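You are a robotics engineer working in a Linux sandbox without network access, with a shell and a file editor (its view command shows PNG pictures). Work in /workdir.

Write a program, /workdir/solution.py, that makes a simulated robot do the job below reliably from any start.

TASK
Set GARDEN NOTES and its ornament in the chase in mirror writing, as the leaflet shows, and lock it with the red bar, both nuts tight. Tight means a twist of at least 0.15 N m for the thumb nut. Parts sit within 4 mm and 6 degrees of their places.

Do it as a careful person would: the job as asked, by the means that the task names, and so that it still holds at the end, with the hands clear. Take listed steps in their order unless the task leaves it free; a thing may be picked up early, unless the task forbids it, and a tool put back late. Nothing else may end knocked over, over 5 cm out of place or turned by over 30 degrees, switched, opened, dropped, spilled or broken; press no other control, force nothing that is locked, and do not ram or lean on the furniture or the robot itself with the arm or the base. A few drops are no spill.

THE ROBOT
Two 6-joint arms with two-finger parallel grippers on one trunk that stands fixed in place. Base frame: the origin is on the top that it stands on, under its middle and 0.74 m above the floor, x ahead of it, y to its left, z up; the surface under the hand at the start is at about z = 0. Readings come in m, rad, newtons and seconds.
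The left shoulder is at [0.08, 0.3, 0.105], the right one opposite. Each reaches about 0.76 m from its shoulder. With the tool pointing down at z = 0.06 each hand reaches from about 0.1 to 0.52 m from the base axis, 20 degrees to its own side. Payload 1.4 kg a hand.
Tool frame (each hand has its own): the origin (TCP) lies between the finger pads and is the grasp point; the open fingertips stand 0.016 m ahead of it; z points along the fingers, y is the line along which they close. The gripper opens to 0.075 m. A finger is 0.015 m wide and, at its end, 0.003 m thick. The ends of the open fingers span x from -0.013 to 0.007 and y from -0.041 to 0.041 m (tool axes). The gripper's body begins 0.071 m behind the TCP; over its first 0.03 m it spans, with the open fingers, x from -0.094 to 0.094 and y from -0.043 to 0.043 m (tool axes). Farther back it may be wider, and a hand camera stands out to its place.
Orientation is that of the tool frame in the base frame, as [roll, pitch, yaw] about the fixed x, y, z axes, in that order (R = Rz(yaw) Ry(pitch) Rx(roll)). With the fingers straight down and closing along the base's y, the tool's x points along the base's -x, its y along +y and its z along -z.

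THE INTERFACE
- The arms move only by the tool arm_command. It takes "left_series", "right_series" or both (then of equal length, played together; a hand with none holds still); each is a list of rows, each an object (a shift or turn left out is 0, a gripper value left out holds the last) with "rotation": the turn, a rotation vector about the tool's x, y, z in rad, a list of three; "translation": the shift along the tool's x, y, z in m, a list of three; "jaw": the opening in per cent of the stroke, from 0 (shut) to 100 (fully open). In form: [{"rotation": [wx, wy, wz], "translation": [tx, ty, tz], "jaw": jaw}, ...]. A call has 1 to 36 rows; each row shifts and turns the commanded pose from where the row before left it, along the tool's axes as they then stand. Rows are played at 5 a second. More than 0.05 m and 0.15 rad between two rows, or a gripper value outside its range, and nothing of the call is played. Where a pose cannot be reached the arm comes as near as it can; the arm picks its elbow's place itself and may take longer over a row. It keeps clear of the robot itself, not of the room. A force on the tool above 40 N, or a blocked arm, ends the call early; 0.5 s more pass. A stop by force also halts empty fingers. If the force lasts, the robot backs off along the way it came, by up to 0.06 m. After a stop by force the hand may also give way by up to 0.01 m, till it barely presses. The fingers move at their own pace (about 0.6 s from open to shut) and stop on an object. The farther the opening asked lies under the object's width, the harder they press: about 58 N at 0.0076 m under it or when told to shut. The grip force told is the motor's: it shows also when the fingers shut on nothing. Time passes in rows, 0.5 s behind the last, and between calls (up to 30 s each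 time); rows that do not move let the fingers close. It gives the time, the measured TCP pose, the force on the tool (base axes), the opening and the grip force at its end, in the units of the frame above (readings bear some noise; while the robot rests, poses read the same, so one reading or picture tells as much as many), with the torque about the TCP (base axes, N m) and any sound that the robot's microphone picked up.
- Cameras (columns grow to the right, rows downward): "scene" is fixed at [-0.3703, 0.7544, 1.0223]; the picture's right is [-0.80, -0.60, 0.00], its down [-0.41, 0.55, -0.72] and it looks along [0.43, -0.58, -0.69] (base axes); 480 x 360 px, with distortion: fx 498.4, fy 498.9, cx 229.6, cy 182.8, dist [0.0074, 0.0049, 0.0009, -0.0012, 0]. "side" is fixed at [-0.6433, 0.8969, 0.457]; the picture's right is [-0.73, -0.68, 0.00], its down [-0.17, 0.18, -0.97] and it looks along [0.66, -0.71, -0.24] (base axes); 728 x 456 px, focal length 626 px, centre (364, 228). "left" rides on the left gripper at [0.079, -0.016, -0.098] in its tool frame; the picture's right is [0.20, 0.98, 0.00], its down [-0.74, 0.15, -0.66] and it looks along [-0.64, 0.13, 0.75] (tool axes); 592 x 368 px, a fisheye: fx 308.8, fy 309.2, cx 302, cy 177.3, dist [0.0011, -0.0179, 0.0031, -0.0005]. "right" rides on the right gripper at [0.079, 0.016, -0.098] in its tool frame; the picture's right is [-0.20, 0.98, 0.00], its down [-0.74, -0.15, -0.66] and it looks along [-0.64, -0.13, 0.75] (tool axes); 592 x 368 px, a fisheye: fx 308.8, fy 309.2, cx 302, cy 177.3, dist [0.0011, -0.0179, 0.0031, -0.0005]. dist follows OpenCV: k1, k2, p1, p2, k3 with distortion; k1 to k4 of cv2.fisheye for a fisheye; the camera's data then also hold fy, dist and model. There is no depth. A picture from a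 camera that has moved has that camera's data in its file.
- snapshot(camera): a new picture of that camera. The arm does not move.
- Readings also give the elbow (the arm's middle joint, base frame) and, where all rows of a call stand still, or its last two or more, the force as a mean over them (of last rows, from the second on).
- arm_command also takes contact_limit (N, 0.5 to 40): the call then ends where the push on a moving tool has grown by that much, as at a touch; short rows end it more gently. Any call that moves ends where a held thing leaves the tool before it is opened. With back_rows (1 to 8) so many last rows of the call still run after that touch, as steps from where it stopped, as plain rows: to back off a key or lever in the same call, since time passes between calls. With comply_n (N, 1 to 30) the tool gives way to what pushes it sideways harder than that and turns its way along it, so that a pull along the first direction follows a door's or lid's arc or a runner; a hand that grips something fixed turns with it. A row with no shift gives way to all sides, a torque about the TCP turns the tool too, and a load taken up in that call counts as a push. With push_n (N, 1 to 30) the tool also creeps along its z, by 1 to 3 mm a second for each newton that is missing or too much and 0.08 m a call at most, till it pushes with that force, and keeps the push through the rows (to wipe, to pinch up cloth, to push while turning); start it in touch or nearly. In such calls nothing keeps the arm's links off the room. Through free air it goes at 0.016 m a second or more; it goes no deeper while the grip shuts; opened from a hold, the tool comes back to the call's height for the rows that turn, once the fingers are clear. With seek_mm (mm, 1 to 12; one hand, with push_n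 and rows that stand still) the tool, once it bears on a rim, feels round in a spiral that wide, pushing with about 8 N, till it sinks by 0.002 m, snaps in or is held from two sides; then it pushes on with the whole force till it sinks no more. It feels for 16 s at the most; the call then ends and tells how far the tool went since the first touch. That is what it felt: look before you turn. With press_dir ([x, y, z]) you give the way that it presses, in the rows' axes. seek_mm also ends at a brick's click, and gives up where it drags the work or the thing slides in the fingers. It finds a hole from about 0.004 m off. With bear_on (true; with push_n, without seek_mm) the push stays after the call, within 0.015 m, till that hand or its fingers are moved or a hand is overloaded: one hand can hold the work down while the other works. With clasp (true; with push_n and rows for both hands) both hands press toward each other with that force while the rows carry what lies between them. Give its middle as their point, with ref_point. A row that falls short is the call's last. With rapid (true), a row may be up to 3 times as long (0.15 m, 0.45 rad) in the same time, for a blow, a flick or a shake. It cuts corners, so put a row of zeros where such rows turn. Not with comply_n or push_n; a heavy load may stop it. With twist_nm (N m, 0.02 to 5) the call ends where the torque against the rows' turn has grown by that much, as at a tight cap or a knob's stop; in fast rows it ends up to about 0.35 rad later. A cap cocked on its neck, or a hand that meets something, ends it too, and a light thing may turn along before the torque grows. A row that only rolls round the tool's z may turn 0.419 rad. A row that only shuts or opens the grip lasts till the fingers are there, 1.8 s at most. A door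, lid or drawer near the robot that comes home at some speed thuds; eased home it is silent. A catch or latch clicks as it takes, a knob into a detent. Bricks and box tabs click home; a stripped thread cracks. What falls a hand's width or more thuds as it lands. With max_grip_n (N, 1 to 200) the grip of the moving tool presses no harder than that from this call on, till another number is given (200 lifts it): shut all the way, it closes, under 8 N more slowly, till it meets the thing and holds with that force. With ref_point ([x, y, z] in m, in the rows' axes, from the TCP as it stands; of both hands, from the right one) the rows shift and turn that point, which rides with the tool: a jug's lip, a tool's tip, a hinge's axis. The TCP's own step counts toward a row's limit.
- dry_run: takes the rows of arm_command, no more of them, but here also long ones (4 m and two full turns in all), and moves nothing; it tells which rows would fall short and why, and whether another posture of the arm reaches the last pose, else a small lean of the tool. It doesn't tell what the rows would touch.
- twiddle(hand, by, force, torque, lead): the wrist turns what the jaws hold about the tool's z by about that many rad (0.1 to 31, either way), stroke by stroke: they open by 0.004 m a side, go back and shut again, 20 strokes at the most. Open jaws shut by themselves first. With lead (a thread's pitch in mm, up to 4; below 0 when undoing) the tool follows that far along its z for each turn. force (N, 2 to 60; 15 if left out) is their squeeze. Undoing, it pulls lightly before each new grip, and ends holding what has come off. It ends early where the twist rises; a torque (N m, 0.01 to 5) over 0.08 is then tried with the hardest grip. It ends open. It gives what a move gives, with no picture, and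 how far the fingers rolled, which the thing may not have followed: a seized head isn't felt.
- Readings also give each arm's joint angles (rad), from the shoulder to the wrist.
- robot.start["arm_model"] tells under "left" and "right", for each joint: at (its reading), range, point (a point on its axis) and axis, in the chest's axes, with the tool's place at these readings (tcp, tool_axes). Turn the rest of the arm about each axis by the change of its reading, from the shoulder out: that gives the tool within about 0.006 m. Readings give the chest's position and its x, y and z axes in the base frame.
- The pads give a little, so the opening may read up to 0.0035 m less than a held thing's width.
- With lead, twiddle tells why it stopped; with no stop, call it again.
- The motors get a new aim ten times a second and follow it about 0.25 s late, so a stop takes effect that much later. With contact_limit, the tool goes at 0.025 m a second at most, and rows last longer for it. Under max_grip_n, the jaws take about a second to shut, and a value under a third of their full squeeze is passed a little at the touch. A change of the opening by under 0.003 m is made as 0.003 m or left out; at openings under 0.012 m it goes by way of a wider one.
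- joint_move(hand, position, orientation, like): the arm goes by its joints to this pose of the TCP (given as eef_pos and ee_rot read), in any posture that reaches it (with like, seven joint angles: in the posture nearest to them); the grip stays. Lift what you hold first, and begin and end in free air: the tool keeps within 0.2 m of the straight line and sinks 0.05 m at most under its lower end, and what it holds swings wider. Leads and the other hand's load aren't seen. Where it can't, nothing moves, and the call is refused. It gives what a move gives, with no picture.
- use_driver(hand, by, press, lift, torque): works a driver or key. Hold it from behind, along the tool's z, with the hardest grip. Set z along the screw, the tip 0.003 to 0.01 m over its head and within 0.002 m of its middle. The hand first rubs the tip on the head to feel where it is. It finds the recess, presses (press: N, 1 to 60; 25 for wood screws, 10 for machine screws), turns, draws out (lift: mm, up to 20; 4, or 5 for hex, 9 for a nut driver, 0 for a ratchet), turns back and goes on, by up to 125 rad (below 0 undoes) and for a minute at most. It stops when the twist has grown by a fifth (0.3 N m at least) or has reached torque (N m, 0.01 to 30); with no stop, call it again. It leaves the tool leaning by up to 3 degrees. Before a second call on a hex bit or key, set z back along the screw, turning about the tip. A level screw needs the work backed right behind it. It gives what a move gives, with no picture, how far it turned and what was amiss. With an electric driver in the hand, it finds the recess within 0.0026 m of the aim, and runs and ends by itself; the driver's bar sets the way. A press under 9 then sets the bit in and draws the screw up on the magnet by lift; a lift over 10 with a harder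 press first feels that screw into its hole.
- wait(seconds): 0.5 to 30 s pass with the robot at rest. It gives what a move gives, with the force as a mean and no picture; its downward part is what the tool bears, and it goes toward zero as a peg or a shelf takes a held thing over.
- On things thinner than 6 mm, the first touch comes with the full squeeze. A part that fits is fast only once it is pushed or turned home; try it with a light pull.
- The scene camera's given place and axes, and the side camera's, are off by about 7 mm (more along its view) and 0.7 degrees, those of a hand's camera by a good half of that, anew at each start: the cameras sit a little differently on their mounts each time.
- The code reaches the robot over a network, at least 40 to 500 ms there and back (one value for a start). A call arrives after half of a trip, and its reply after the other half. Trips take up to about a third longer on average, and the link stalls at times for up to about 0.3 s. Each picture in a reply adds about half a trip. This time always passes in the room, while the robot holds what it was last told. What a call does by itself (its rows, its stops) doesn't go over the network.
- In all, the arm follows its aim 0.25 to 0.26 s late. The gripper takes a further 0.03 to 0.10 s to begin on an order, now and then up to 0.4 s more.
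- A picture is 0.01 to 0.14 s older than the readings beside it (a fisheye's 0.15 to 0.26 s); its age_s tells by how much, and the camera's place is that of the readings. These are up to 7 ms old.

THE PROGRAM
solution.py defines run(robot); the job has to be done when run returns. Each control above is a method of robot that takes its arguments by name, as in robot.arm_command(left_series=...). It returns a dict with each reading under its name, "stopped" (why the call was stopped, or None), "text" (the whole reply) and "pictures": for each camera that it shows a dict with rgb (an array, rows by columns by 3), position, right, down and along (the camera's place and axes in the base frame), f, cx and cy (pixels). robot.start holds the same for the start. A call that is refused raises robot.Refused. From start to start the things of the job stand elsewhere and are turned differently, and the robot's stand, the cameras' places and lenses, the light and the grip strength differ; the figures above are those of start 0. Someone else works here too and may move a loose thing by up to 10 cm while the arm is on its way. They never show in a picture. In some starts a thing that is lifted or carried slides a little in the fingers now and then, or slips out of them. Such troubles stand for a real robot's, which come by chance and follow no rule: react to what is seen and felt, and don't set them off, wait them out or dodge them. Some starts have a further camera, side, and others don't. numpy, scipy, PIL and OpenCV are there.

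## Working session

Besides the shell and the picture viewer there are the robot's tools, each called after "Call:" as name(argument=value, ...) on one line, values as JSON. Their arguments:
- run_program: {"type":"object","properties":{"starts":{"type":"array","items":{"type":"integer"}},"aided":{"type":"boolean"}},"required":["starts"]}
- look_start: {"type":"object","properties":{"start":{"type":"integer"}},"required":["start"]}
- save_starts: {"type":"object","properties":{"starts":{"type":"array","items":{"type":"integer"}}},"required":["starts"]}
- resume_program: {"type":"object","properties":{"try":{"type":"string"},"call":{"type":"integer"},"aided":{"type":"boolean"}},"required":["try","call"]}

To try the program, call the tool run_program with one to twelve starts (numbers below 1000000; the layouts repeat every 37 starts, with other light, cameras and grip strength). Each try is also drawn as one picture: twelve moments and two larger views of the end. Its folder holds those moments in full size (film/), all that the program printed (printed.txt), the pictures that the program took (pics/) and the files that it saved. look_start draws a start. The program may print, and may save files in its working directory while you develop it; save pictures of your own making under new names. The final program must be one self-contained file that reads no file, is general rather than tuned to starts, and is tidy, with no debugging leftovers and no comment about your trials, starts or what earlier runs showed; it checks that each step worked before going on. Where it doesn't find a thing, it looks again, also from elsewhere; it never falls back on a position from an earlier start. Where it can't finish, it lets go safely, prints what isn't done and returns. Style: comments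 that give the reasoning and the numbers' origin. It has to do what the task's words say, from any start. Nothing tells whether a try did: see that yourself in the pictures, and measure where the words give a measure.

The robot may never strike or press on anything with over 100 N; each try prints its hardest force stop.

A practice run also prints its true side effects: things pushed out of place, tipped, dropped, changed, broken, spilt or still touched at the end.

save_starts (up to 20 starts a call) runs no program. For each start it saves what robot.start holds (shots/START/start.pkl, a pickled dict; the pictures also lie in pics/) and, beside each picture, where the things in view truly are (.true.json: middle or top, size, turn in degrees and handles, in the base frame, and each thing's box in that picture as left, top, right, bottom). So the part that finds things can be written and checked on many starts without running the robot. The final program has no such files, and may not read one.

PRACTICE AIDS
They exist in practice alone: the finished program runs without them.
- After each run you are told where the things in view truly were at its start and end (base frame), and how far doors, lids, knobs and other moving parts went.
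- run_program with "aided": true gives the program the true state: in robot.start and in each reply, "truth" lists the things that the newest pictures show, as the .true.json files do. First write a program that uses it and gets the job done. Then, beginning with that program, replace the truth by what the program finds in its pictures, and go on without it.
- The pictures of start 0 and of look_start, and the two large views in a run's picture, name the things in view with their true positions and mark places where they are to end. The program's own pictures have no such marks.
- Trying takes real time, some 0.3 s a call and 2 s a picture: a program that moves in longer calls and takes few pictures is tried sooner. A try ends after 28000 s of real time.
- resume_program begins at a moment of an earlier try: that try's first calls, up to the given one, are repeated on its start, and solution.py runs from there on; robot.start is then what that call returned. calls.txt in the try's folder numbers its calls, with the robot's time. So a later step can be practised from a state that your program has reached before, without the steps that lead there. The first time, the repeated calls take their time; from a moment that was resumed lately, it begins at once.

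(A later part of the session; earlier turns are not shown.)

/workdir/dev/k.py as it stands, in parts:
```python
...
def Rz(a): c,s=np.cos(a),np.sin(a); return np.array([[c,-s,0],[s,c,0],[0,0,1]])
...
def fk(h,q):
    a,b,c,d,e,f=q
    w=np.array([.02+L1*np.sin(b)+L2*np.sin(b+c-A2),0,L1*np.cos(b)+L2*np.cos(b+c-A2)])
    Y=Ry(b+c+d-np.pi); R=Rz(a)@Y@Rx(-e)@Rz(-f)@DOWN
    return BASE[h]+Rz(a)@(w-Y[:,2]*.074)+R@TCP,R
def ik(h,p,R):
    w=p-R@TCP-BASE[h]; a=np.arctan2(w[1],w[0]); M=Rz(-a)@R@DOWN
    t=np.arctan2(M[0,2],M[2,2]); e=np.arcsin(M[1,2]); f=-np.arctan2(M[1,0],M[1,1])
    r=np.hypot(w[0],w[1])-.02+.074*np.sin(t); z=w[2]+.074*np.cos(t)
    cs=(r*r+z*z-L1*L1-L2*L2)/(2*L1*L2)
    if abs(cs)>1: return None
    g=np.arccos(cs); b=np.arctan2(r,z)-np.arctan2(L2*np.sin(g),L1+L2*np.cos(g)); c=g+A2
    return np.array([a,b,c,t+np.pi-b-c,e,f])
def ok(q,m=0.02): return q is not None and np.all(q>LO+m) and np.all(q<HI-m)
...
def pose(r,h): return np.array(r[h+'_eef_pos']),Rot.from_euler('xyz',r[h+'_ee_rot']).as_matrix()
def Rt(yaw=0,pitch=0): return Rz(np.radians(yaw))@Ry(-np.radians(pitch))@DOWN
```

View /tmp/m1.png

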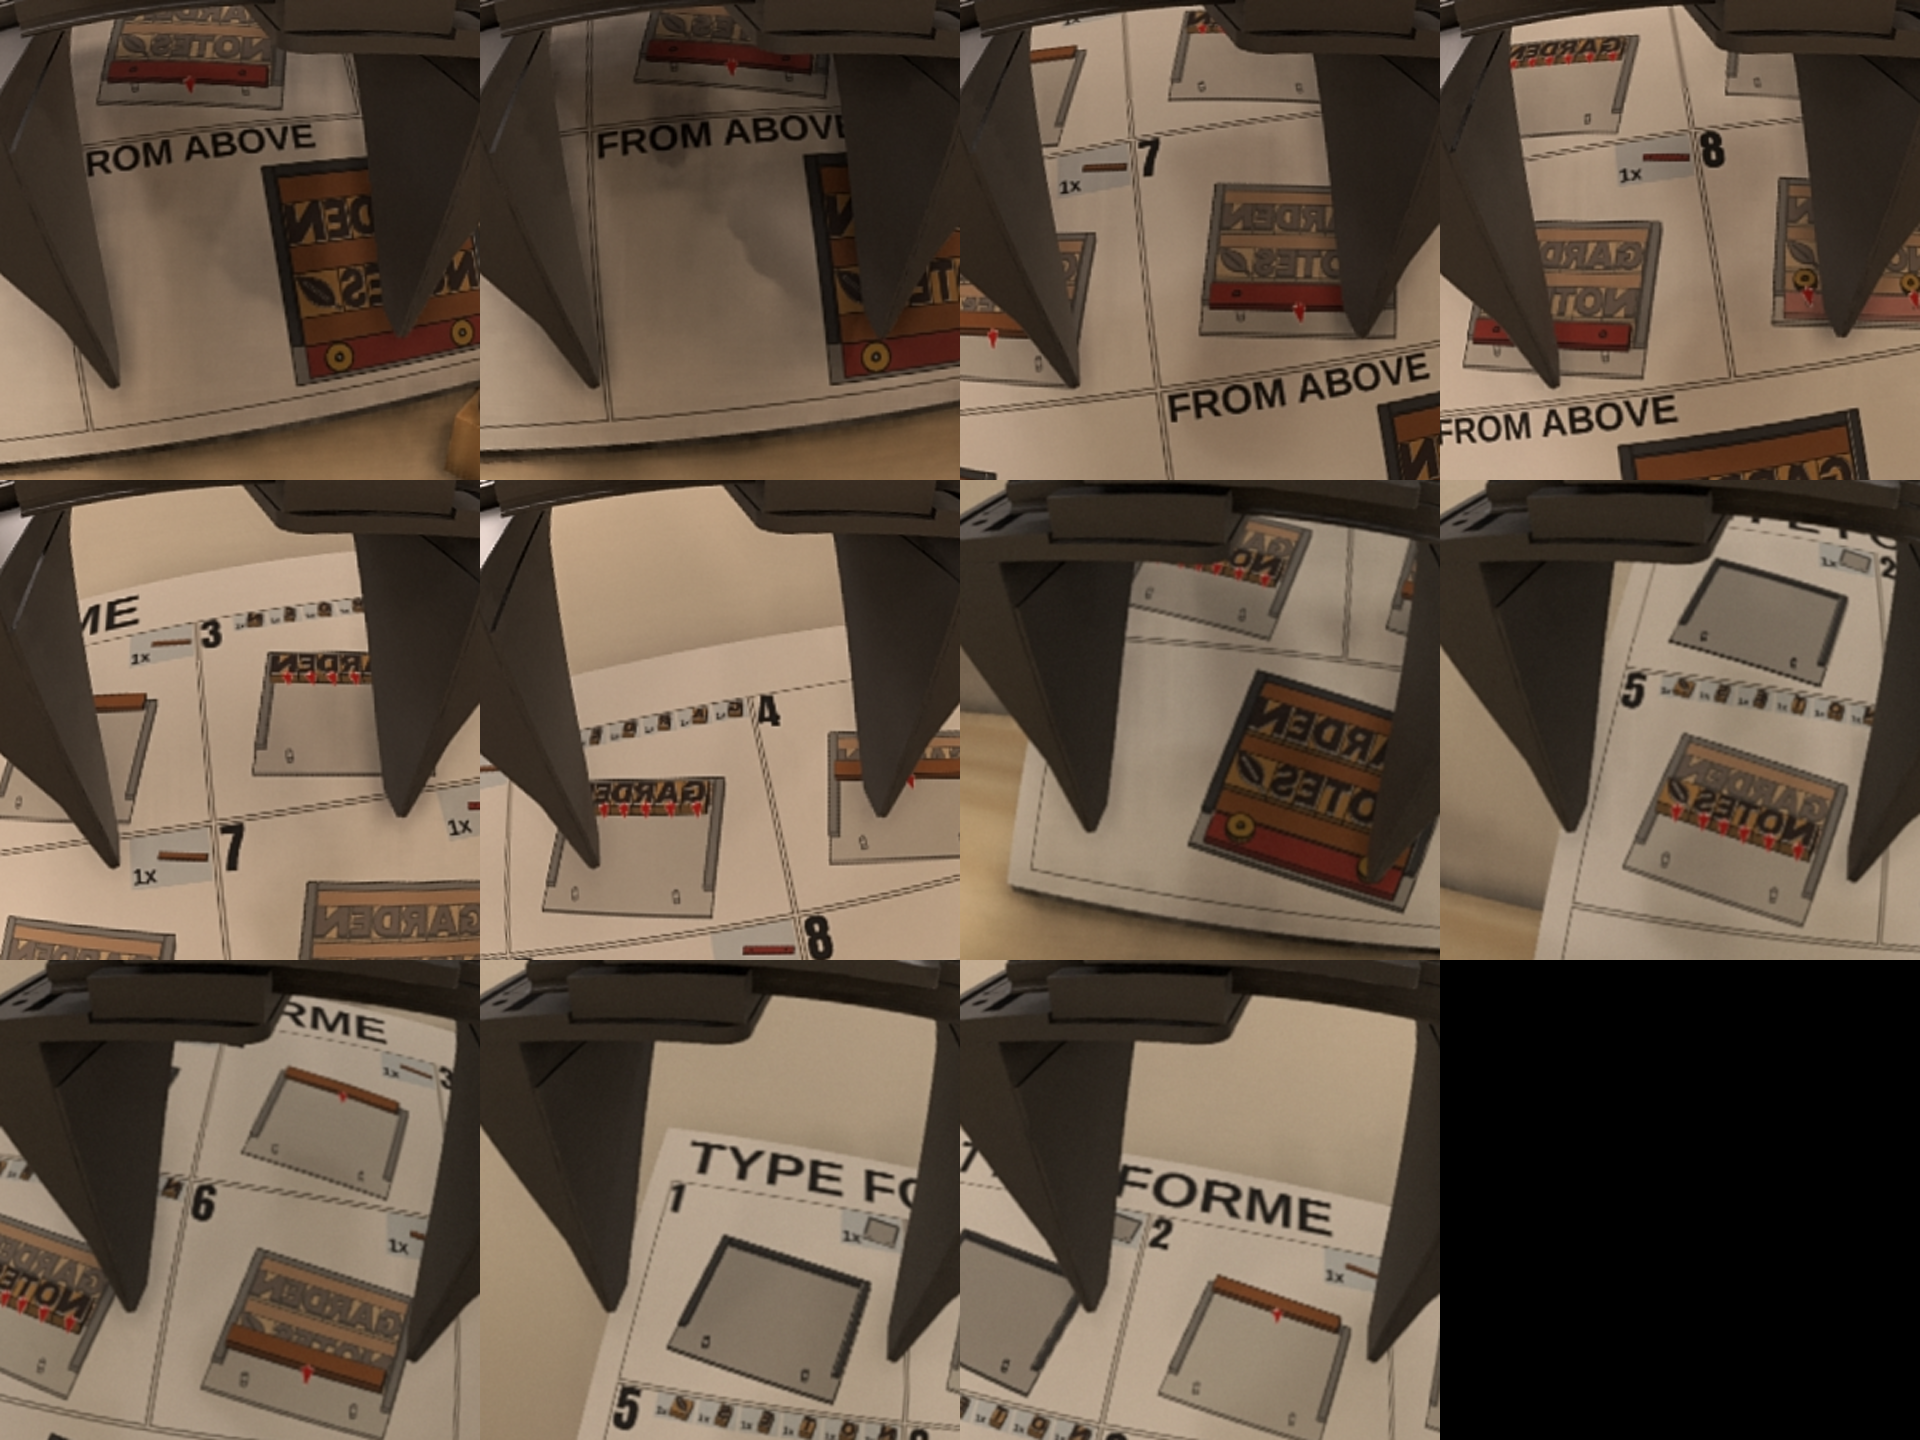

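```bash
cd /workdir/runs; ls 006_start0/pics/*.png | tr '\n' ' '; python3 - <<'E'
import cv2,numpy as np,glob
fs=[f for f in sorted(glob.glob('006_start0/pics/*.png')) if '000_' not in f]
def crop(f,x,y,w):
    i=cv2.rotate(cv2.imread(f),cv2.ROTATE_180)[y:y+w,x:x+w]
    return np.clip(cv2.resize(i,(600,600),interpolation=cv2.INTER_CUBIC)*2.0,0,255).astype(np.uint8)
a=crop(fs[0],285,90,160);b=crop(fs[6],260,110,170);c=crop('005_start0/pics/017_right.png',260,115,125)
d=crop('005_start0/pics/026_right.png',160,210,115) ; e=crop('005_start0/pics/028_right.png',180,205,120); f=crop('005_start0/pics/017_right.png',25,155,105)
cv2.imwrite('/tmp/m1.png',np.vstack([np.hstack([a,b,c]),np.hstack([d,e//2,f])]))
E
```

```text
006_start0/pics/000_left.png 006_start0/pics/000_right.png 006_start0/pics/000_scene.png 006_start0/pics/000_side.png 006_start0/pics/002_right.png 006_start0/pics/004_right.png 006_start0/pics/006_right.png 006_start0/pics/008_right.png 006_start0/pics/011_right.png 006_start0/pics/013_right.png 006_start0/pics/017_left.png 006_start0/pics/019_left.png 006_start0/pics/021_left.png 006_start0/pics/023_left.png 006_start0/pics/026_left.png 
```

View /tmp/m1.png

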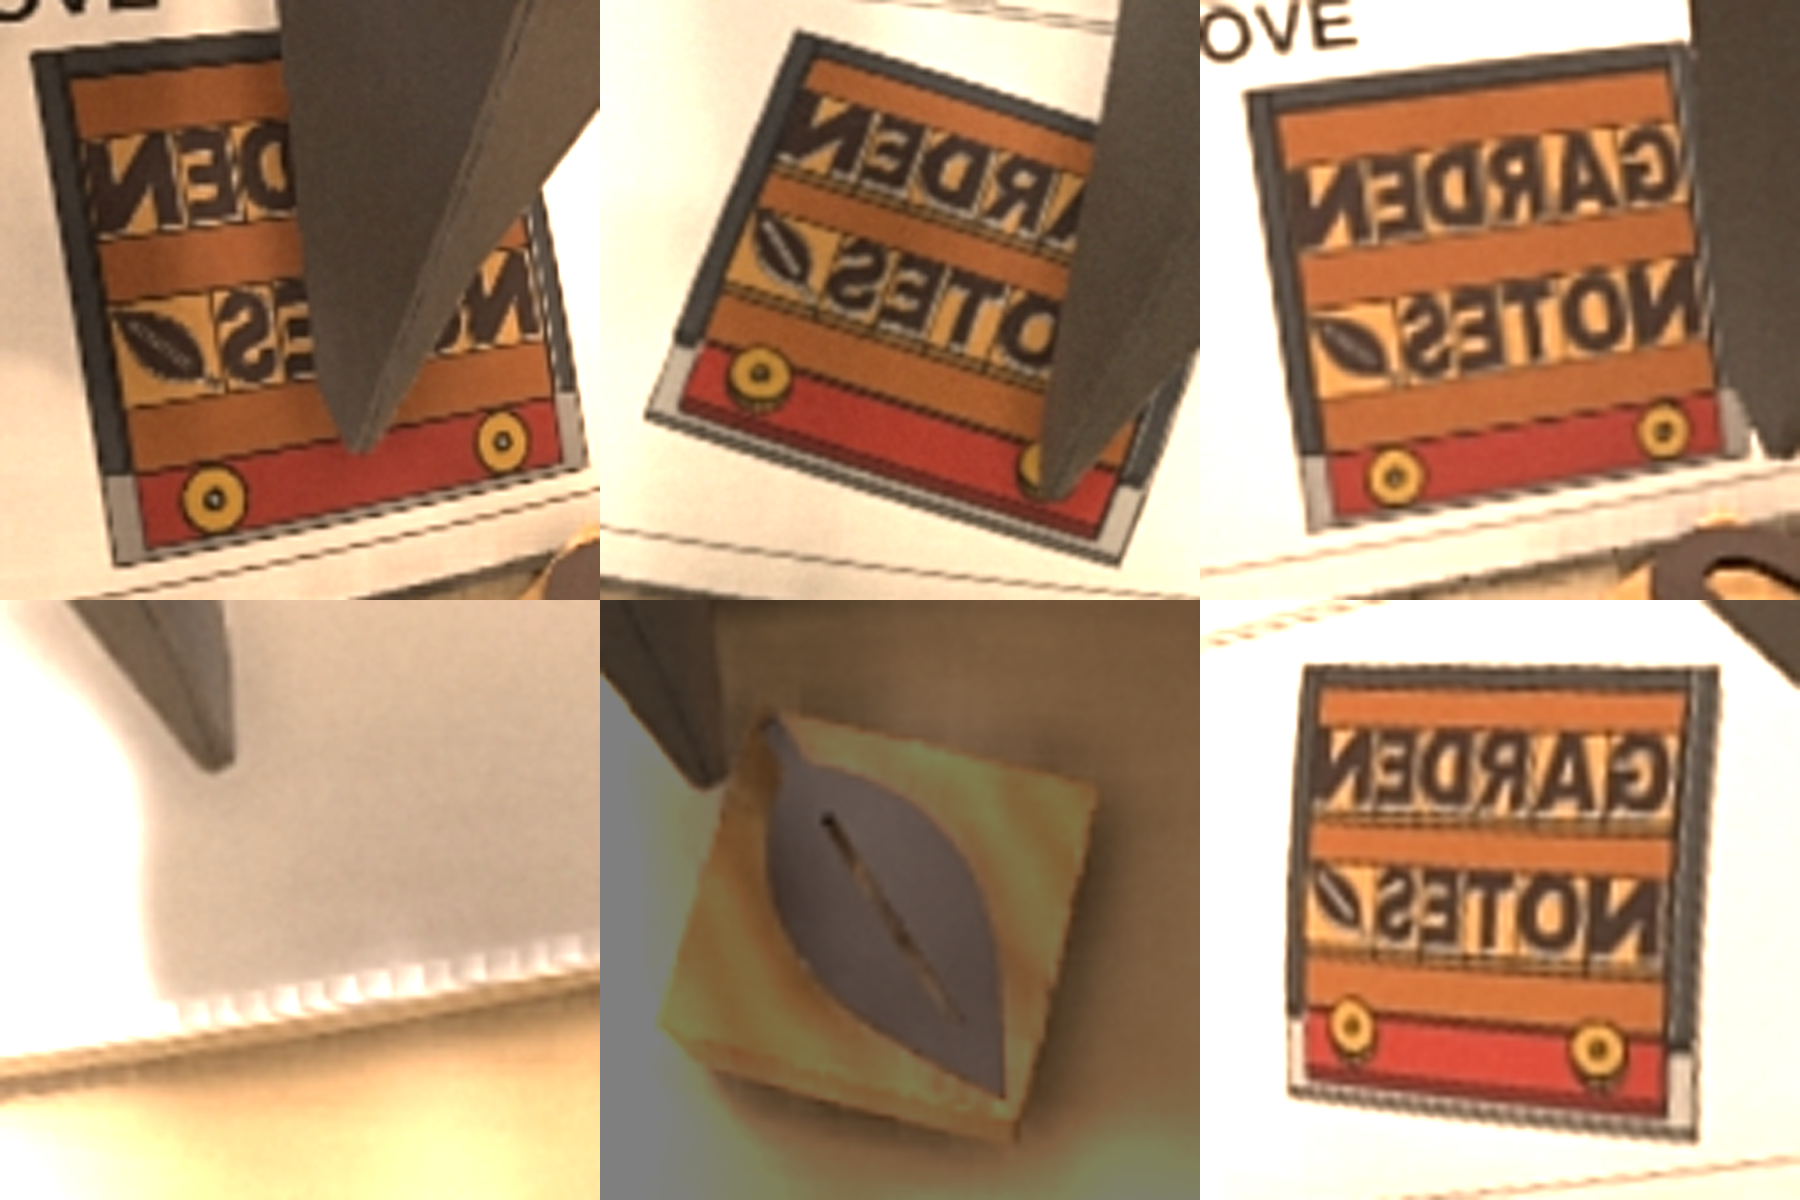

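```bash
cd /workdir
cat > dev/cam.py <<'E'
import numpy as np, cv2, json
from scipy.spatial.transform import Rotation as Rot
def load(png):
    d=json.load(open(png[:-4]+'.json')); d['rgb']=cv2.imread(png)[:,:,::-1].copy(); return d
def campose(d):
    R=np.array([d['right'],d['down'],d['along']],float).T; U,_,V=np.linalg.svd(R); return np.array(d['position'],float),U@V
def proj(d,X):
    r=np.hypot(X[...,0],X[...,1])+1e-12; t=np.arctan2(r,X[...,2]); k=d['dist']; t2=t*t
    s=t*(1+t2*(k[0]+t2*(k[1]+t2*(k[2]+t2*k[3]))))/r
    return np.stack([d['cx']+d['f']*X[...,0]*s,d['cy']+d['fy']*X[...,1]*s],-1)
def truth(f):
    d=json.load(open(f)); return [v for v in d.values() if isinstance(v,list)][0]
def corners(x):
    g=np.array([[a,b,c] for a in(-.5,.5) for b in (-.5,.5) for c in (-.5,.5)])*x['size']
    return g@Rot.from_euler('z',x['yaw'],degrees=True).as_matrix().T+x['centre']
E
python3 - <<'E'
import sys,pickle;sys.path.insert(0,'dev')
from cam import *
from k import *
from scipy.optimize import least_squares
np.set_printoptions(precision=1,suppress=True,linewidth=200)
for i in range(16):
  s=pickle.load(open(f'shots/{i}/start.pkl','rb'))
  for h in ('left','right'):
    d=s['pictures'][h];T=[x for x in truth(f'shots/{i}/pics/000_{h}.true.json') if 'box' in x]
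    T=[x for x in T if x['box'][0]>-30 and x['box'][1]>-60 and x['box'][2]<620 and x['box'][3]<400]
    p,R=campose(d);tp,tR=pose(s,h)
    def res(v):
        dR=Rot.from_rotvec(v[3:]).as_matrix();R2=dR@R;p2=tp+v[:3]+dR@(p-tp)
        o=[]
        for x in T:
            u=proj(d,(corners(x)-p2)@R2);o+=list(np.r_[u.min(0),u.max(0)]-x['box'])
        return np.array(o)
    if len(T)<3: continue
    r=least_squares(res,np.zeros(6),loss='soft_l1')
    print(i,h,len(T),'mm',r.x[:3]*1000,'deg',np.degrees(r.x[3:]),'rms %.2f'%r.fun.std(),d['f'],d['cx'],d['cy'],(p-tp)@tR*1000)
E
```

```text
0 right 4 mm [ -3.4   9.  -10.7] deg [-1.  -1.  -4.1] rms 2.52 308.8 302.0 177.3 [ 79.9  16.2 -98.2]
1 left 3 mm [-21.1  -8.8  -3.1] deg [ 3.4 -7.9  4.7] rms 4.35 308.8 302.0 177.3 [ 79.5 -17.6 -97.8]
2 left 4 mm [ -0.6   2.2 -13.7] deg [-1.5 -4.1  1.7] rms 4.91 308.8 302.0 177.3 [ 79.4 -17.1 -97.7]
3 left 4 mm [-10.1  -5.5 -10.2] deg [ 1.8 -9.3  0.7] rms 5.82 308.8 302.0 177.3 [ 79.7 -15.8 -98. ]
4 left 5 mm [6.3 0.2 9.3] deg [-1.4  2.1  3.8] rms 4.66 308.8 302.0 177.3 [ 77.2 -17.4 -97.9]
4 right 6 mm [-12.8   3.1  -1. ] deg [-1.9 -1.5 -0.4] rms 5.27 308.8 302.0 177.3 [ 77.   16.  -98.4]
5 left 4 mm [-4.9 -3.5 12.2] deg [1.4 1.9 0.1] rms 0.84 308.8 302.0 177.3 [ 79.2 -15.9 -96.6]
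5 right 5 mm [-1.7  0.9 -0.2] deg [ 2.7 -5.9  2.4] rms 1.99 308.8 302.0 177.3 [ 80.1  15.7 -98.5]
6 right 4 mm [-5.7  0.9 -3.4] deg [-3.2 -2.4  0.2] rms 3.23 308.8 302.0 177.3 [ 79.2  17.4 -98.4]
7 right 5 mm [-1.2  3.8 -3.3] deg [ 0.7 -5.4 -1.8] rms 1.59 308.8 302.0 177.3 [ 79.3  17.  -98.1]
8 left 4 mm [ 3.1 -4.8 -5.4] deg [0.8 1.8 5. ] rms 5.60 308.8 302.0 177.3 [ 77.6 -17.5 -98. ]
8 right 3 mm [-6.5 -0.4 -8.3] deg [-1.  -2.3  0.8] rms 0.96 308.8 302.0 177.3 [ 76.8  16.  -98.4]
10 left 3 mm [-9.3  3.3 -9.7] deg [-3.4 -7.9  0.8] rms 2.25 308.8 302.0 177.3 [ 77.6 -15.8 -97.8]
11 left 5 mm [ -1.1  -0.3 -14.7] deg [ 0.2 -1.6 -0.4] rms 3.92 308.8 302.0 177.3 [ 79.6 -15.9 -97.7]
11 right 3 mm [-5.5 13.7 -4.4] deg [-6.7 -1.9 -2.6] rms 1.01 308.8 302.0 177.3 [ 80.2  15.8 -98.4]
12 left 5 mm [ -5.9 -10.4 -12.1] deg [-0.8 -3.3  1.4] rms 5.32 308.8 302.0 177.3 [ 77.5 -17.3 -97.7]
12 right 4 mm [-4.4 -8.1 -1.4] deg [ 1.8 -4.3  4.4] rms 0.97 308.8 302.0 177.3 [ 77.1  15.9 -98.5]
13 left 4 mm [-11.6  -3.1   4.5] deg [ 1.  -1.6  1.2] rms 2.21 308.8 302.0 177.3 [ 80.  -16.3 -98. ]
13 right 5 mm [ -7.7   2.2 -12.2] deg [-0.7 -7.9 -1.4] rms 3.04 308.8 302.0 177.3 [ 80.   15.6 -98.4]
14 left 3 mm [-19.9  14.5 -15.4] deg [-7.8 -5.6 -1.9] rms 7.66 308.8 302.0 177.3 [ 79.9 -16.5 -98.1]
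14 right 5 mm [-2.2 12.2  4.5] deg [-2.9  0.7 -5.2] rms 5.07 308.8 302.0 177.3 [ 79.9  15.7 -98.6]
15 right 3 mm [-5.4  1.8 -4. ] deg [-1.5  0.8 -1.5] rms 0.52 308.8 302.0 177.3 [ 77.1  16.8 -98.1]
```

```bash
cd /workdir; cat dev/k.py > solution.py; cat >> solution.py <<'E'
def run(robot):
    np.set_printoptions(precision=4,suppress=True)
    log=[]
    def jm(h,p,R,jaw=None):
        q=ik(h,np.array(p),R)
        if not ok(q): return
        try:
            r=robot.joint_move(hand=h,position=list(map(float,p)),orientation=list(map(float,Rot.from_matrix(R).as_euler('xyz'))))
        except robot.Refused as e: print('refused',p,q,e); return
        row={'translation':[0,0,0]}
        if jaw is not None: row['jaw']=jaw
        r=robot.arm_command(**{h+'_series':[row]*3}); r['cmd']=q
        return r
    def snap(h,r,tag):
        s=robot.snapshot(camera=h); log.append(dict(h=h,r=r,pic=s['pictures'][h],tag=tag,truth=s.get('truth')))
    T=robot.start['truth']; T=T if isinstance(T,list) else [v for v in T.values() if isinstance(v,list)][0]
    rng=np.random.default_rng(1)
    ch=[t for t in T if 'chase' in t['name']][0]
    for h,s in (('right',1),('left',-1)):
        for a in (0,25,50,75,100):
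            p,R=fk(h,[s*np.radians(a),0.05,1.58,1.51,s*np.radians(-25),s*np.radians(90)])
            r=jm(h,p,R,0)
            if r: snap(h,r,'survey')
        jm(h,*fk(h,[s*0.5,0.05,1.58,1.51,0,0]),100)
        for t in T:
            c=np.array(t['centre'])
            if 'chase' in t['name']: n=7
            elif c[1]*s<0.05 and c[1]*s>-0.36 and c[0]<0.46: n=1
            else: continue
            for k in range(200):
                if n==0: break
                R=Rt(rng.uniform(-180,180),rng.uniform(-25,15)); p=c+R[:,0]*(0.0 if 'chase' not in t['name'] else 0.03)-R[:,0]*0.025+[0,0,0.055 if 'chase' not in t['name'] else rng.uniform(.05,.12)]
                if not ok(ik(h,p,R),0.05) or max(p[0],(p+R@[.09,0,-.1])[0],(p+R@[-.09,0,-.1])[0])>0.48 or abs((p+R@[.09,0,-.1])[1])>.38: continue
                r=jm(h,p+[0,0,0.0],R)
                if r: snap(h,r,t['name']); n-=1
        jm(h,*fk(h,[0,0.05,1.58,1.51,0,0]))
    pickle.dump(dict(log=log,start=robot.start),open('log.pkl','wb'))
E
```

```text
(no output)
```

Call:
run_program(starts=[0,5,12,30], aided=true)

```text
start 0: the program ran to its end; ended at 123 s after 118 calls; force stops 0; side effects: none; picture: runs/007_start0/film.png
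truly, at the start (base frame, m): type chase middle [0.375, -0.03, 0.013], turned -90.0 degrees; spacing stick middle [0.314, 0.156, 0.007], turned 1.0 degrees; letter g block middle [0.253, -0.224, 0.012], turned -4.0 degrees; letter a block middle [0.477, 0.105, 0.012], turned 167.0 degrees; letter r block middle [0.124, -0.184, 0.012], turned 136.0 degrees; letter d block middle [0.185, 0.041, 0.012], turned -117.0 degrees; letter e block middle [0.271, 0.222, 0.012], turned 113.0 degrees; letter n block middle [0.421, -0.417, 0.012], turned -118.0 degrees; spacing stick middle [0.332, 0.347, 0.007], turned 173.0 degrees; letter n block middle [0.118, -0.011, 0.012], turned 47.0 degrees; letter o block middle [0.497, -0.15, 0.012], turned -58.0 degrees; letter t block middle [0.423, 0.239, 0.012], turned -170.0 degrees; letter e block middle [0.397, -0.163, 0.012], turned -150.0 degrees; letter s block middle [0.123, -0.074, 0.012], turned -45.0 degrees; leaf block middle [0.242, -0.083, 0.012], turned 63.0 degrees; spacing stick middle [0.457, -0.273, 0.007], turned -78.0 degrees
truly, at the end (base frame, m): type chase middle [0.375, -0.03, 0.013], turned -90.0 degrees; spacing stick middle [0.314, 0.156, 0.007], turned 1.0 degrees; letter g block middle [0.253, -0.224, 0.012], turned -4.0 degrees; letter a block middle [0.477, 0.105, 0.012], turned 167.0 degrees; letter r block middle [0.124, -0.184, 0.012], turned 136.0 degrees; letter d block middle [0.185, 0.041, 0.012], turned -117.0 degrees; letter e block middle [0.271, 0.222, 0.012], turned 113.0 degrees; letter n block middle [0.421, -0.417, 0.012], turned -118.0 degrees; spacing stick middle [0.332, 0.347, 0.007], turned 173.0 degrees; letter n block middle [0.118, -0.011, 0.012], turned 47.0 degrees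; letter o block middle [0.497, -0.15, 0.012], turned -58.0 degrees; letter t block middle [0.423, 0.239, 0.012], turned -170.0 degrees; letter e block middle [0.397, -0.163, 0.012], turned -150.0 degrees; letter s block middle [0.123, -0.074, 0.012], turned -45.0 degrees; leaf block middle [0.242, -0.083, 0.012], turned 63.0 degrees; spacing stick middle [0.457, -0.273, 0.007], turned -78.0 degrees
refused [-0.0974 -0.0418  0.2079] [ 1.7453  0.05    1.58    1.51   -0.4363  1.5708] it found no way there; nothing moved
refused [-0.0974  0.0418  0.2079] [-1.7453  0.05    1.58    1.51    0.4363 -1.5708] it found no way there; nothing moved

start 5: the program ran to its end; ended at 102 s after 109 calls; force stops 0; side effects: none; picture: runs/007_start5/film.png
truly, at the start (base frame, m): type chase middle [0.358, -0.045, 0.013], turned -102.0 degrees; spacing stick middle [0.398, 0.149, 0.007], turned -170.0 degrees; letter g block middle [0.487, -0.248, 0.012], turned 169.0 degrees; letter a block middle [0.496, 0.023, 0.012], turned -160.0 degrees; letter r block middle [0.188, -0.112, 0.012], turned -95.0 degrees; letter d block middle [0.35, 0.294, 0.012], turned 56.0 degrees; letter e block middle [0.398, 0.376, 0.012], turned 148.0 degrees; letter n block middle [0.43, -0.247, 0.012], turned -117.0 degrees; spacing stick middle [0.534, 0.304, 0.007], turned -4.0 degrees; letter n block middle [0.245, 0.113, 0.012], turned 45.0 degrees; letter o block middle [0.286, -0.21, 0.012], turned -89.0 degrees; letter t block middle [0.145, 0.118, 0.012], turned -102.0 degrees; letter e block middle [0.364, -0.26, 0.012], turned -96.0 degrees; letter s block middle [0.438, -0.194, 0.012], turned 105.0 degrees; leaf block middle [0.074, 0.106, 0.012], turned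 144.0 degrees; spacing stick middle [0.35, -0.347, 0.007], turned 180.0 degrees
truly, at the end (base frame, m): type chase middle [0.358, -0.045, 0.013], turned -102.0 degrees; spacing stick middle [0.398, 0.149, 0.007], turned -170.0 degrees; letter g block middle [0.487, -0.248, 0.012], turned 169.0 degrees; letter a block middle [0.496, 0.023, 0.012], turned -160.0 degrees; letter r block middle [0.188, -0.112, 0.012], turned -95.0 degrees; letter d block middle [0.35, 0.294, 0.012], turned 56.0 degrees; letter e block middle [0.398, 0.376, 0.012], turned 148.0 degrees; letter n block middle [0.43, -0.247, 0.012], turned -117.0 degrees; spacing stick middle [0.534, 0.304, 0.007], turned -4.0 degrees; letter n block middle [0.245, 0.113, 0.012], turned 45.0 degrees; letter o block middle [0.286, -0.21, 0.012], turned -89.0 degrees; letter t block middle [0.145, 0.118, 0.012], turned -102.0 degrees; letter e block middle [0.364, -0.26, 0.012], turned -96.0 degrees; letter s block middle [0.438, -0.194, 0.012], turned 105.0 degrees; leaf block middle [0.074, 0.106, 0.012], turned 144.0 degrees; spacing stick middle [0.35, -0.347, 0.007], turned 180.0 degrees
refused [-0.0974 -0.0418  0.2079] [ 1.7453  0.05    1.58    1.51   -0.4363  1.5708] it found no way there; nothing moved
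refused [-0.0974  0.0418  0.2079] [-1.7453  0.05    1.58    1.51    0.4363 -1.5708] it found no way there; nothing moved

start 12: the program ran to its end; ended at 93 s after 103 calls; force stops 0; side effects: none; picture: runs/007_start12/film.png
truly, at the start (base frame, m): type chase middle [0.372, -0.02, 0.013], turned 92.0 degrees; spacing stick middle [0.375, 0.336, 0.007], turned -166.0 degrees; letter g block middle [0.367, -0.362, 0.012], turned -125.0 degrees; letter a block middle [0.385, 0.126, 0.012], turned -79.0 degrees; letter r block middle [0.436, -0.375, 0.012], turned -164.0 degrees; letter d block middle [0.477, 0.129, 0.012], turned -173.0 degrees; letter e block middle [0.21, 0.25, 0.012], turned -162.0 degrees; letter n block middle [0.253, -0.331, 0.012], turned 68.0 degrees; spacing stick middle [0.313, 0.199, 0.007], turned 100.0 degrees; letter n block middle [0.55, 0.248, 0.012], turned -62.0 degrees; letter o block middle [0.522, -0.312, 0.012], turned 107.0 degrees; letter t block middle [0.227, 0.087, 0.012], turned -76.0 degrees; letter e block middle [0.224, -0.098, 0.012], turned -40.0 degrees; letter s block middle [0.473, -0.205, 0.012], turned 4.0 degrees; leaf block middle [0.387, 0.196, 0.012], turned 18.0 degrees; spacing stick middle [0.321, -0.179, 0.007], turned 163.0 degrees
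truly, at the end (base frame, m): type chase middle [0.372, -0.02, 0.013], turned 92.0 degrees; spacing stick middle [0.375, 0.336, 0.007], turned -166.0 degrees; letter g block middle [0.367, -0.362, 0.012], turned -125.0 degrees; letter a block middle [0.385, 0.126, 0.012], turned -79.0 degrees; letter r block middle [0.436, -0.375, 0.012], turned -164.0 degrees; letter d block middle [0.477, 0.129, 0.012], turned -173.0 degrees; letter e block middle [0.21, 0.25, 0.012], turned -162.0 degrees; letter n block middle [0.253, -0.331, 0.012], turned 68.0 degrees; spacing stick middle [0.313, 0.199, 0.007], turned 100.0 degrees; letter n block middle [0.55, 0.248, 0.012], turned -62.0 degrees; letter o block middle [0.522, -0.312, 0.012], turned 107.0 degrees; letter t block middle [0.227, 0.087, 0.012], turned -76.0 degrees; letter e block middle [0.224, -0.098, 0.012], turned -40.0 degrees; letter s block middle [0.473, -0.205, 0.012], turned 4.0 degrees; leaf block middle [0.387, 0.196, 0.012], turned 18.0 degrees; spacing stick middle [0.321, -0.179, 0.007], turned 163.0 degrees
refused [-0.0974 -0.0418  0.2079] [ 1.7453  0.05    1.58    1.51   -0.4363  1.5708] it found no way there; nothing moved
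refused [-0.0974  0.0418  0.2079] [-1.7453  0.05    1.58    1.51    0.4363 -1.5708] it found no way there; nothing moved

start 30: the program ran to its end; ended at 86 s after 95 calls; force stops 1, the hardest at 40 N; side effects: none; picture: runs/007_start30/film.png
truly, at the start (base frame, m): type chase middle [0.395, -0.133, 0.013], turned 6.0 degrees; spacing stick middle [0.304, 0.214, 0.007], turned -177.0 degrees; letter g block middle [0.251, -0.245, 0.012], turned 60.0 degrees; letter a block middle [0.46, 0.175, 0.012], turned 154.0 degrees; letter r block middle [0.342, -0.288, 0.012], turned 75.0 degrees; letter d block middle [0.251, 0.107, 0.012], turned 105.0 degrees; letter e block middle [0.365, 0.124, 0.012], turned -173.0 degrees; letter n block middle [0.442, -0.388, 0.012], turned 106.0 degrees; spacing stick middle [0.254, 0.292, 0.007], turned -1.0 degrees; letter n block middle [0.135, 0.081, 0.012], turned -113.0 degrees; letter o block middle [0.205, -0.46, 0.012], turned -44.0 degrees; letter t block middle [0.147, -0.041, 0.012], turned -126.0 degrees; letter e block middle [0.219, -0.312, 0.012], turned -160.0 degrees; letter s block middle [0.322, -0.443, 0.012], turned -2.0 degrees; leaf block middle [0.212, 0.027, 0.012], turned 141.0 degrees; spacing stick middle [0.576, -0.417, 0.007], turned 0.0 degrees
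truly, at the end (base frame, m): type chase middle [0.395, -0.133, 0.013], turned 6.0 degrees; spacing stick middle [0.304, 0.214, 0.007], turned -177.0 degrees; letter g block middle [0.251, -0.245, 0.012], turned 60.0 degrees; letter a block middle [0.46, 0.175, 0.012], turned 154.0 degrees; letter r block middle [0.342, -0.288, 0.012], turned 75.0 degrees; letter d block middle [0.251, 0.107, 0.012], turned 105.0 degrees; letter e block middle [0.365, 0.124, 0.012], turned -173.0 degrees; letter n block middle [0.442, -0.388, 0.012], turned 106.0 degrees; spacing stick middle [0.254, 0.292, 0.007], turned -1.0 degrees; letter n block middle [0.135, 0.081, 0.012], turned -113.0 degrees; letter o block middle [0.205, -0.46, 0.012], turned -44.0 degrees; letter t block middle [0.147, -0.041, 0.012], turned -126.0 degrees; letter e block middle [0.219, -0.312, 0.012], turned -160.0 degrees; letter s block middle [0.322, -0.443, 0.012], turned -2.0 degrees; leaf block middle [0.212, 0.027, 0.012], turned 141.0 degrees; spacing stick middle [0.576, -0.417, 0.007], turned 0.0 degrees
refused [-0.0974 -0.0418  0.2079] [ 1.7453  0.05    1.58    1.51   -0.4363  1.5708] it found no way there; nothing moved
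refused [-0.0974  0.0418  0.2079] [-1.7453  0.05    1.58    1.51    0.4363 -1.5708] it found no way there; nothing moved
refused [ 0.3996 -0.1324  0.08  ] [-1.0799  1.0399  0.5602  1.3997 -0.3529  1.9624] it found no way there; nothing moved
```

```bash
ls /workdir/runs
```

```text
003_start5
004_start0
005_start0
006_start0
007_start0
007_start12
007_start30
007_start5
```

```bash
cd /workdir
python3 - <<'E'
import pickle,cv2,numpy as np
L=pickle.load(open('runs/007_start0/log.pkl','rb'))['log']
print([(i,l['h'][0],l['tag'][:9]) for i,l in enumerate(L)])
ims=[cv2.rotate(l['pic']['rgb'][:,:,::-1].copy(),cv2.ROTATE_180) for l in L if l['tag']=='survey']+[cv2.rotate(L[5]['pic']['rgb'][:,:,::-1].copy(),cv2.ROTATE_180)]
cv2.imwrite('/tmp/m1.png',np.vstack([np.hstack(ims[r*3:r*3+3]) for r in range(3)]))
L=pickle.load(open('runs/007_start30/log.pkl','rb'))['log']
print([(l['h'],l['tag'],l['r']['stopped']) for l in L if l['r']['stopped']])
E
grep -n -i -E "stop|force" runs/007_start30/calls.txt | head -5; head -c 600 runs/007_start30/calls.txt
```

```text
[(0, 'r', 'survey'), (1, 'r', 'survey'), (2, 'r', 'survey'), (3, 'r', 'survey'), (4, 'r', 'type chas'), (5, 'r', 'type chas'), (6, 'r', 'type chas'), (7, 'r', 'type chas'), (8, 'r', 'type chas'), (9, 'r', 'type chas'), (10, 'r', 'type chas'), (11, 'r', 'letter g '), (12, 'r', 'letter r '), (13, 'r', 'letter d '), (14, 'r', 'letter n '), (15, 'r', 'letter e '), (16, 'r', 'letter s '), (17, 'r', 'leaf bloc'), (18, 'r', 'spacing s'), (19, 'l', 'survey'), (20, 'l', 'survey'), (21, 'l', 'survey'), (22, 'l', 'survey'), (23, 'l', 'type chas'), (24, 'l', 'type chas'), (25, 'l', 'type chas'), (26, 'l', 'type chas'), (27, 'l', 'type chas'), (28, 'l', 'type chas'), (29, 'l', 'type chas'), (30, 'l', 'spacing s'), (31, 'l', 'letter d '),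 (32, 'l', 'letter e '), (33, 'l', 'spacing s'), (34, 'l', 'letter n '), (35, 'l', 'letter t ')]
[]
1 1.3 s joint_move
2 3.1 s arm_command
3 3.2 s snapshot
4 4.3 s joint_move
5 5.5 s arm_command
6 5.6 s snapshot
7 6.7 s joint_move
8 7.9 s arm_command
9 7.9 s snapshot
10 9.0 s joint_move
11 10.2 s arm_command
12 10.3 s snapshot
13 11.7 s joint_move
14 13.5 s arm_command
15 14.5 s joint_move
16 15.7 s arm_command
17 15.8 s snapshot
18 17.2 s joint_move
19 18.4 s arm_command
20 18.5 s snapshot
21 20.3 s joint_move
22 21.5 s arm_command
23 21.6 s snapshot
24 22.5 s joint_move
25 23.6 s arm_command
26 23.7 s snapshot
27 24.6 s joint_move
28 25.8 s arm_command
29 25.9 s snapshot
30 27.7 s joint_mo
```

View /tmp/m1.png

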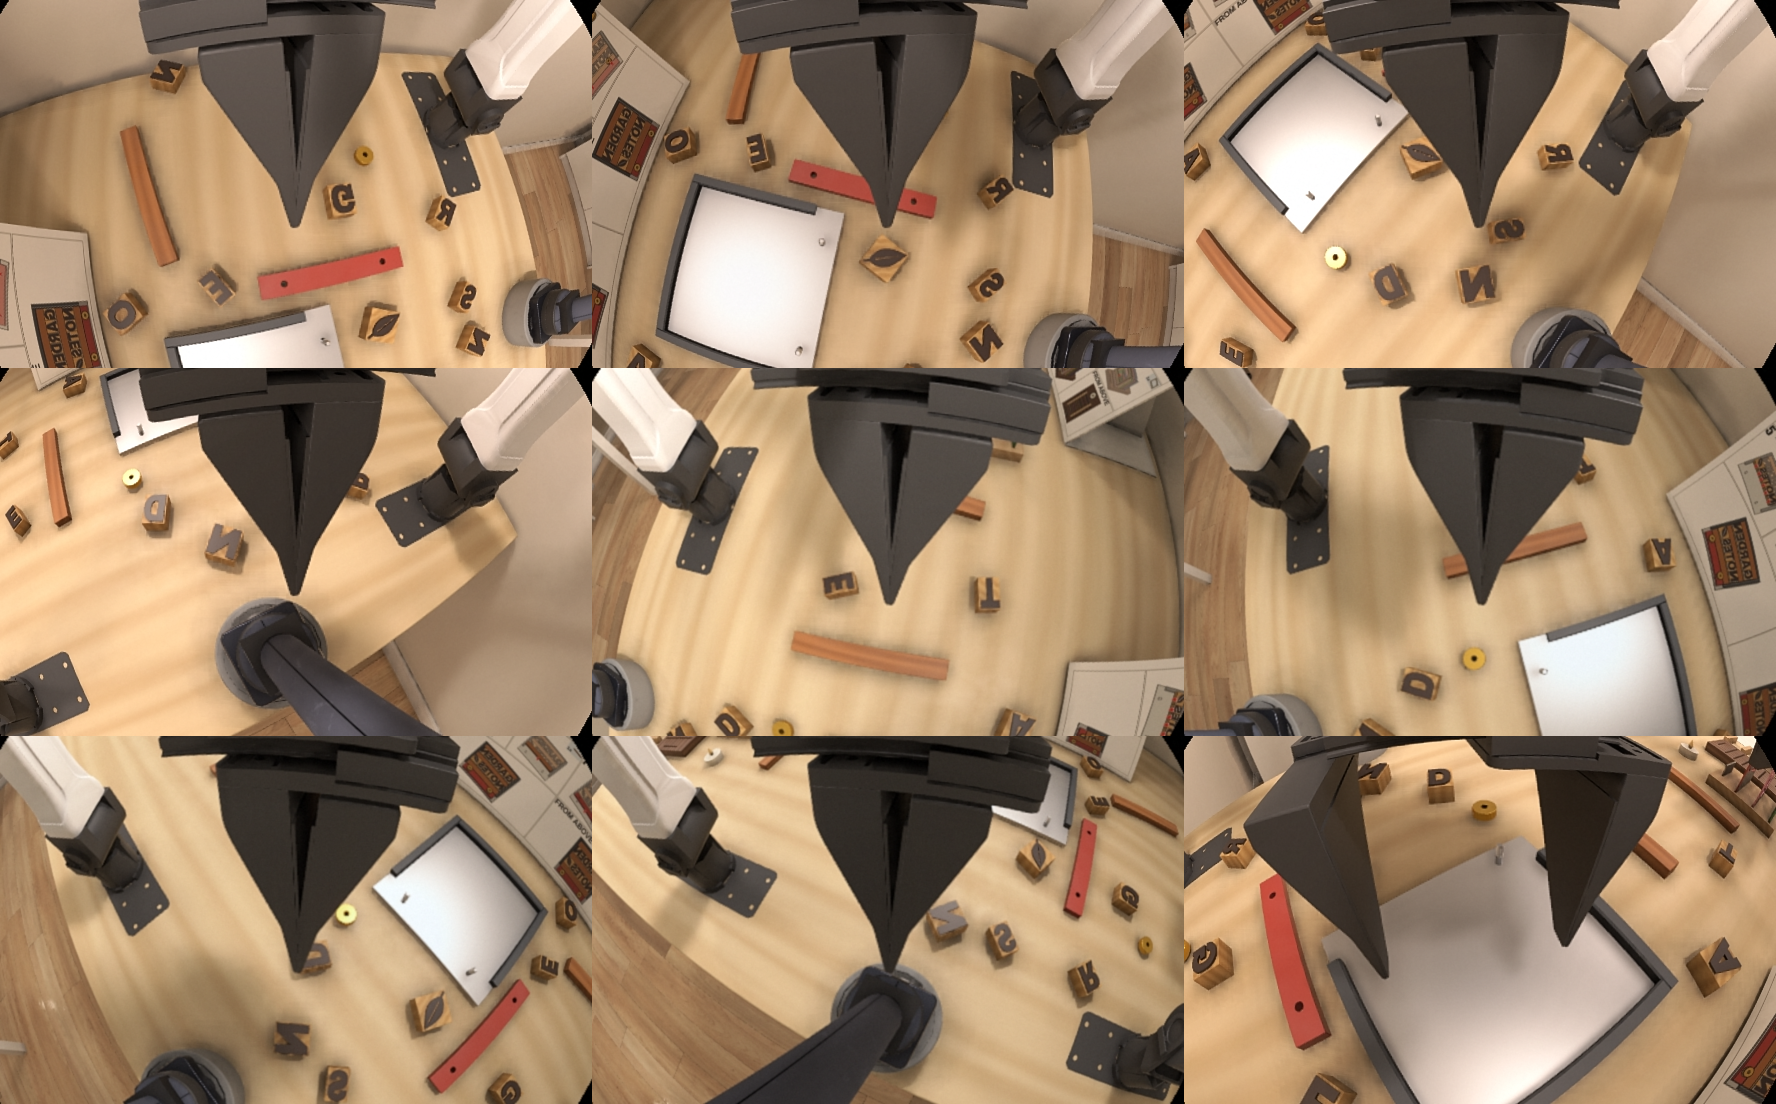

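```bash
cd /workdir; cat > dev/boxfit.py <<'E'
import sys,pickle;sys.path.insert(0,'/workdir/dev')
from cam import *
from k import *
from scipy.optimize import least_squares
np.set_printoptions(precision=1,suppress=True,linewidth=200)
D=pickle.load(open('runs/007_start0/log.pkl','rb'))
print(type(D['log'][0]['truth']),D['log'][0]['truth'][:2] if isinstance(D['log'][0]['truth'],list) else D['log'][0]['truth'].keys())
E
python3 dev/boxfit.py; ls runs/007_start0/pics | head -20
```

```text
<class 'list'> [{'name': 'type chase', 'centre': [0.375, -0.03, 0.013], 'size': [0.182, 0.171, 0.027], 'yaw': -90.0, 'tilt': 0, 'foot_top_z': [0.0, 0.027]}, {'name': 'spacing stick', 'centre': [0.314, 0.156, 0.007], 'size': [0.16, 0.021, 0.013], 'yaw': 1.0, 'tilt': 0, 'foot_top_z': [0.0, 0.013]}]
000_left.json
000_left.png
000_right.json
000_right.png
000_scene.json
000_scene.png
000_side.json
000_side.png
003_right.json
003_right.png
007_right.json
007_right.png
010_right.json
010_right.png
014_right.json
014_right.png
021_right.json
021_right.png
024_right.json
024_right.png
```

```bash
cd /workdir; python3 - <<'E'
import pickle
D=pickle.load(open('runs/007_start0/log.pkl','rb'))
for l in D['log'][:3]: print([(t['name'][:9],t.get('box'),[k for k in t if k not in('name','centre','size','yaw','tilt','foot_top_z','box')]) for t in l['truth']])
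print(D['log'][0]['r'].keys())
E
```

```text
[('type chas', None, []), ('spacing s', None, []), ('letter g ', None, []), ('letter a ', None, []), ('letter r ', None, []), ('letter d ', None, []), ('letter e ', None, []), ('letter n ', None, []), ('spacing s', None, []), ('letter n ', None, []), ('letter o ', None, []), ('letter t ', None, []), ('letter e ', None, []), ('letter s ', None, []), ('leaf bloc', None, []), ('spacing s', None, [])]
[('type chas', None, []), ('spacing s', None, []), ('letter g ', None, []), ('letter a ', None, []), ('letter r ', None, []), ('letter d ', None, []), ('letter e ', None, []), ('letter n ', None, []), ('spacing s', None, []), ('letter n ', None, []), ('letter o ', None, []), ('letter t ', None, []), ('letter e ', None, []), ('letter s ', None, []), ('leaf bloc', None, []), ('spacing s', None, [])]
[('type chas', None, []), ('spacing s', None, []), ('letter g ', None, []), ('letter a ', None, []), ('letter r ', None, []), ('letter d ', None, []), ('letter e ', None, []), ('letter n ', None, []), ('spacing s', None, []), ('letter n ', None, []), ('letter o ', None, []), ('letter t ', None, []), ('letter e ', None, []), ('letter s ', None, []), ('leaf bloc', None, []), ('spacing s', None, [])]
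dict_keys(['stopped', 'text', 'time', 'left_eef_pos', 'left_ee_rot', 'left_contact_force', 'left_mean force', 'left_moment', 'left_gripper_width', 'left_grasp_force', 'left_joint angles', 'left_elbow', 'right_eef_pos', 'right_ee_rot', 'right_contact_force', 'right_mean force', 'right_moment', 'right_gripper_width', 'right_grasp_force', 'right_joint angles', 'right_elbow', "right joints allow a turn about the tool's z of", 'chest position', 'chest axes', 'truth', 'pictures', 'cmd'])
```

```bash
cd /workdir; cat > dev/data.py <<'E'
import sys,pickle;sys.path.insert(0,'/workdir/dev')
from cam import *
from k import *
def dataset(runs=('007_start0','007_start5','007_start12','007_start30')):
    out=[]
    for n in runs:
        D=pickle.load(open(f'/workdir/runs/{n}/log.pkl','rb'))
        for i,l in enumerate(D['log']): l['run']=n;l['i']=i;out.append(l)
    return out
def rectify(d,p,R,c,yaw,z,half,res,img=None):
    n=int(2*half/res);g=(np.arange(n)-(n-1)/2)*res
    X,Y=np.meshgrid(g,-g);P=np.stack([X,Y,0*X],-1)@Rz(yaw).T+[c[0],c[1],z]
    u=proj(d,(P-p)@R).astype(np.float32)
    return cv2.remap(d['rgb'] if img is None else img,u[...,0],u[...,1],cv2.INTER_CUBIC)
def sheet(ims,n,f):
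    ims=list(ims)
    while len(ims)%n: ims.append(ims[0]*0)
    cv2.imwrite(f,np.vstack([np.hstack(ims[r:r+n]) for r in range(0,len(ims),n)])[:,:,::-1])
E
python3 - <<'E'
import sys;sys.path.insert(0,'dev')
from data import *
L=dataset();ims=[]
for l in L:
    if 'block' in l['tag']:
        d=l['pic'];p,R=campose(d);tp,tR=pose(l['r'],l['h'])
        t=min([t for t in l['truth'] if t['name']==l['tag']],key=lambda t:np.linalg.norm(np.array(t['centre'])-tp))
        im=rectify(d,p,R,t['centre'],np.radians(t['yaw']),.023,.04,.0004)
        cv2.putText(im,f"{l['run'][9:]} {l['i']}{l['h'][0]}",(2,15),0,.5,(0,255,0));cv2.drawMarker(im,(100,100),(0,255,0));ims.append((l['tag'],im))
ims.sort(key=lambda x:x[0]);print(len(ims))
sheet([i for _,i in ims],8,'/tmp/m1.png')
E
```

```text
36
```

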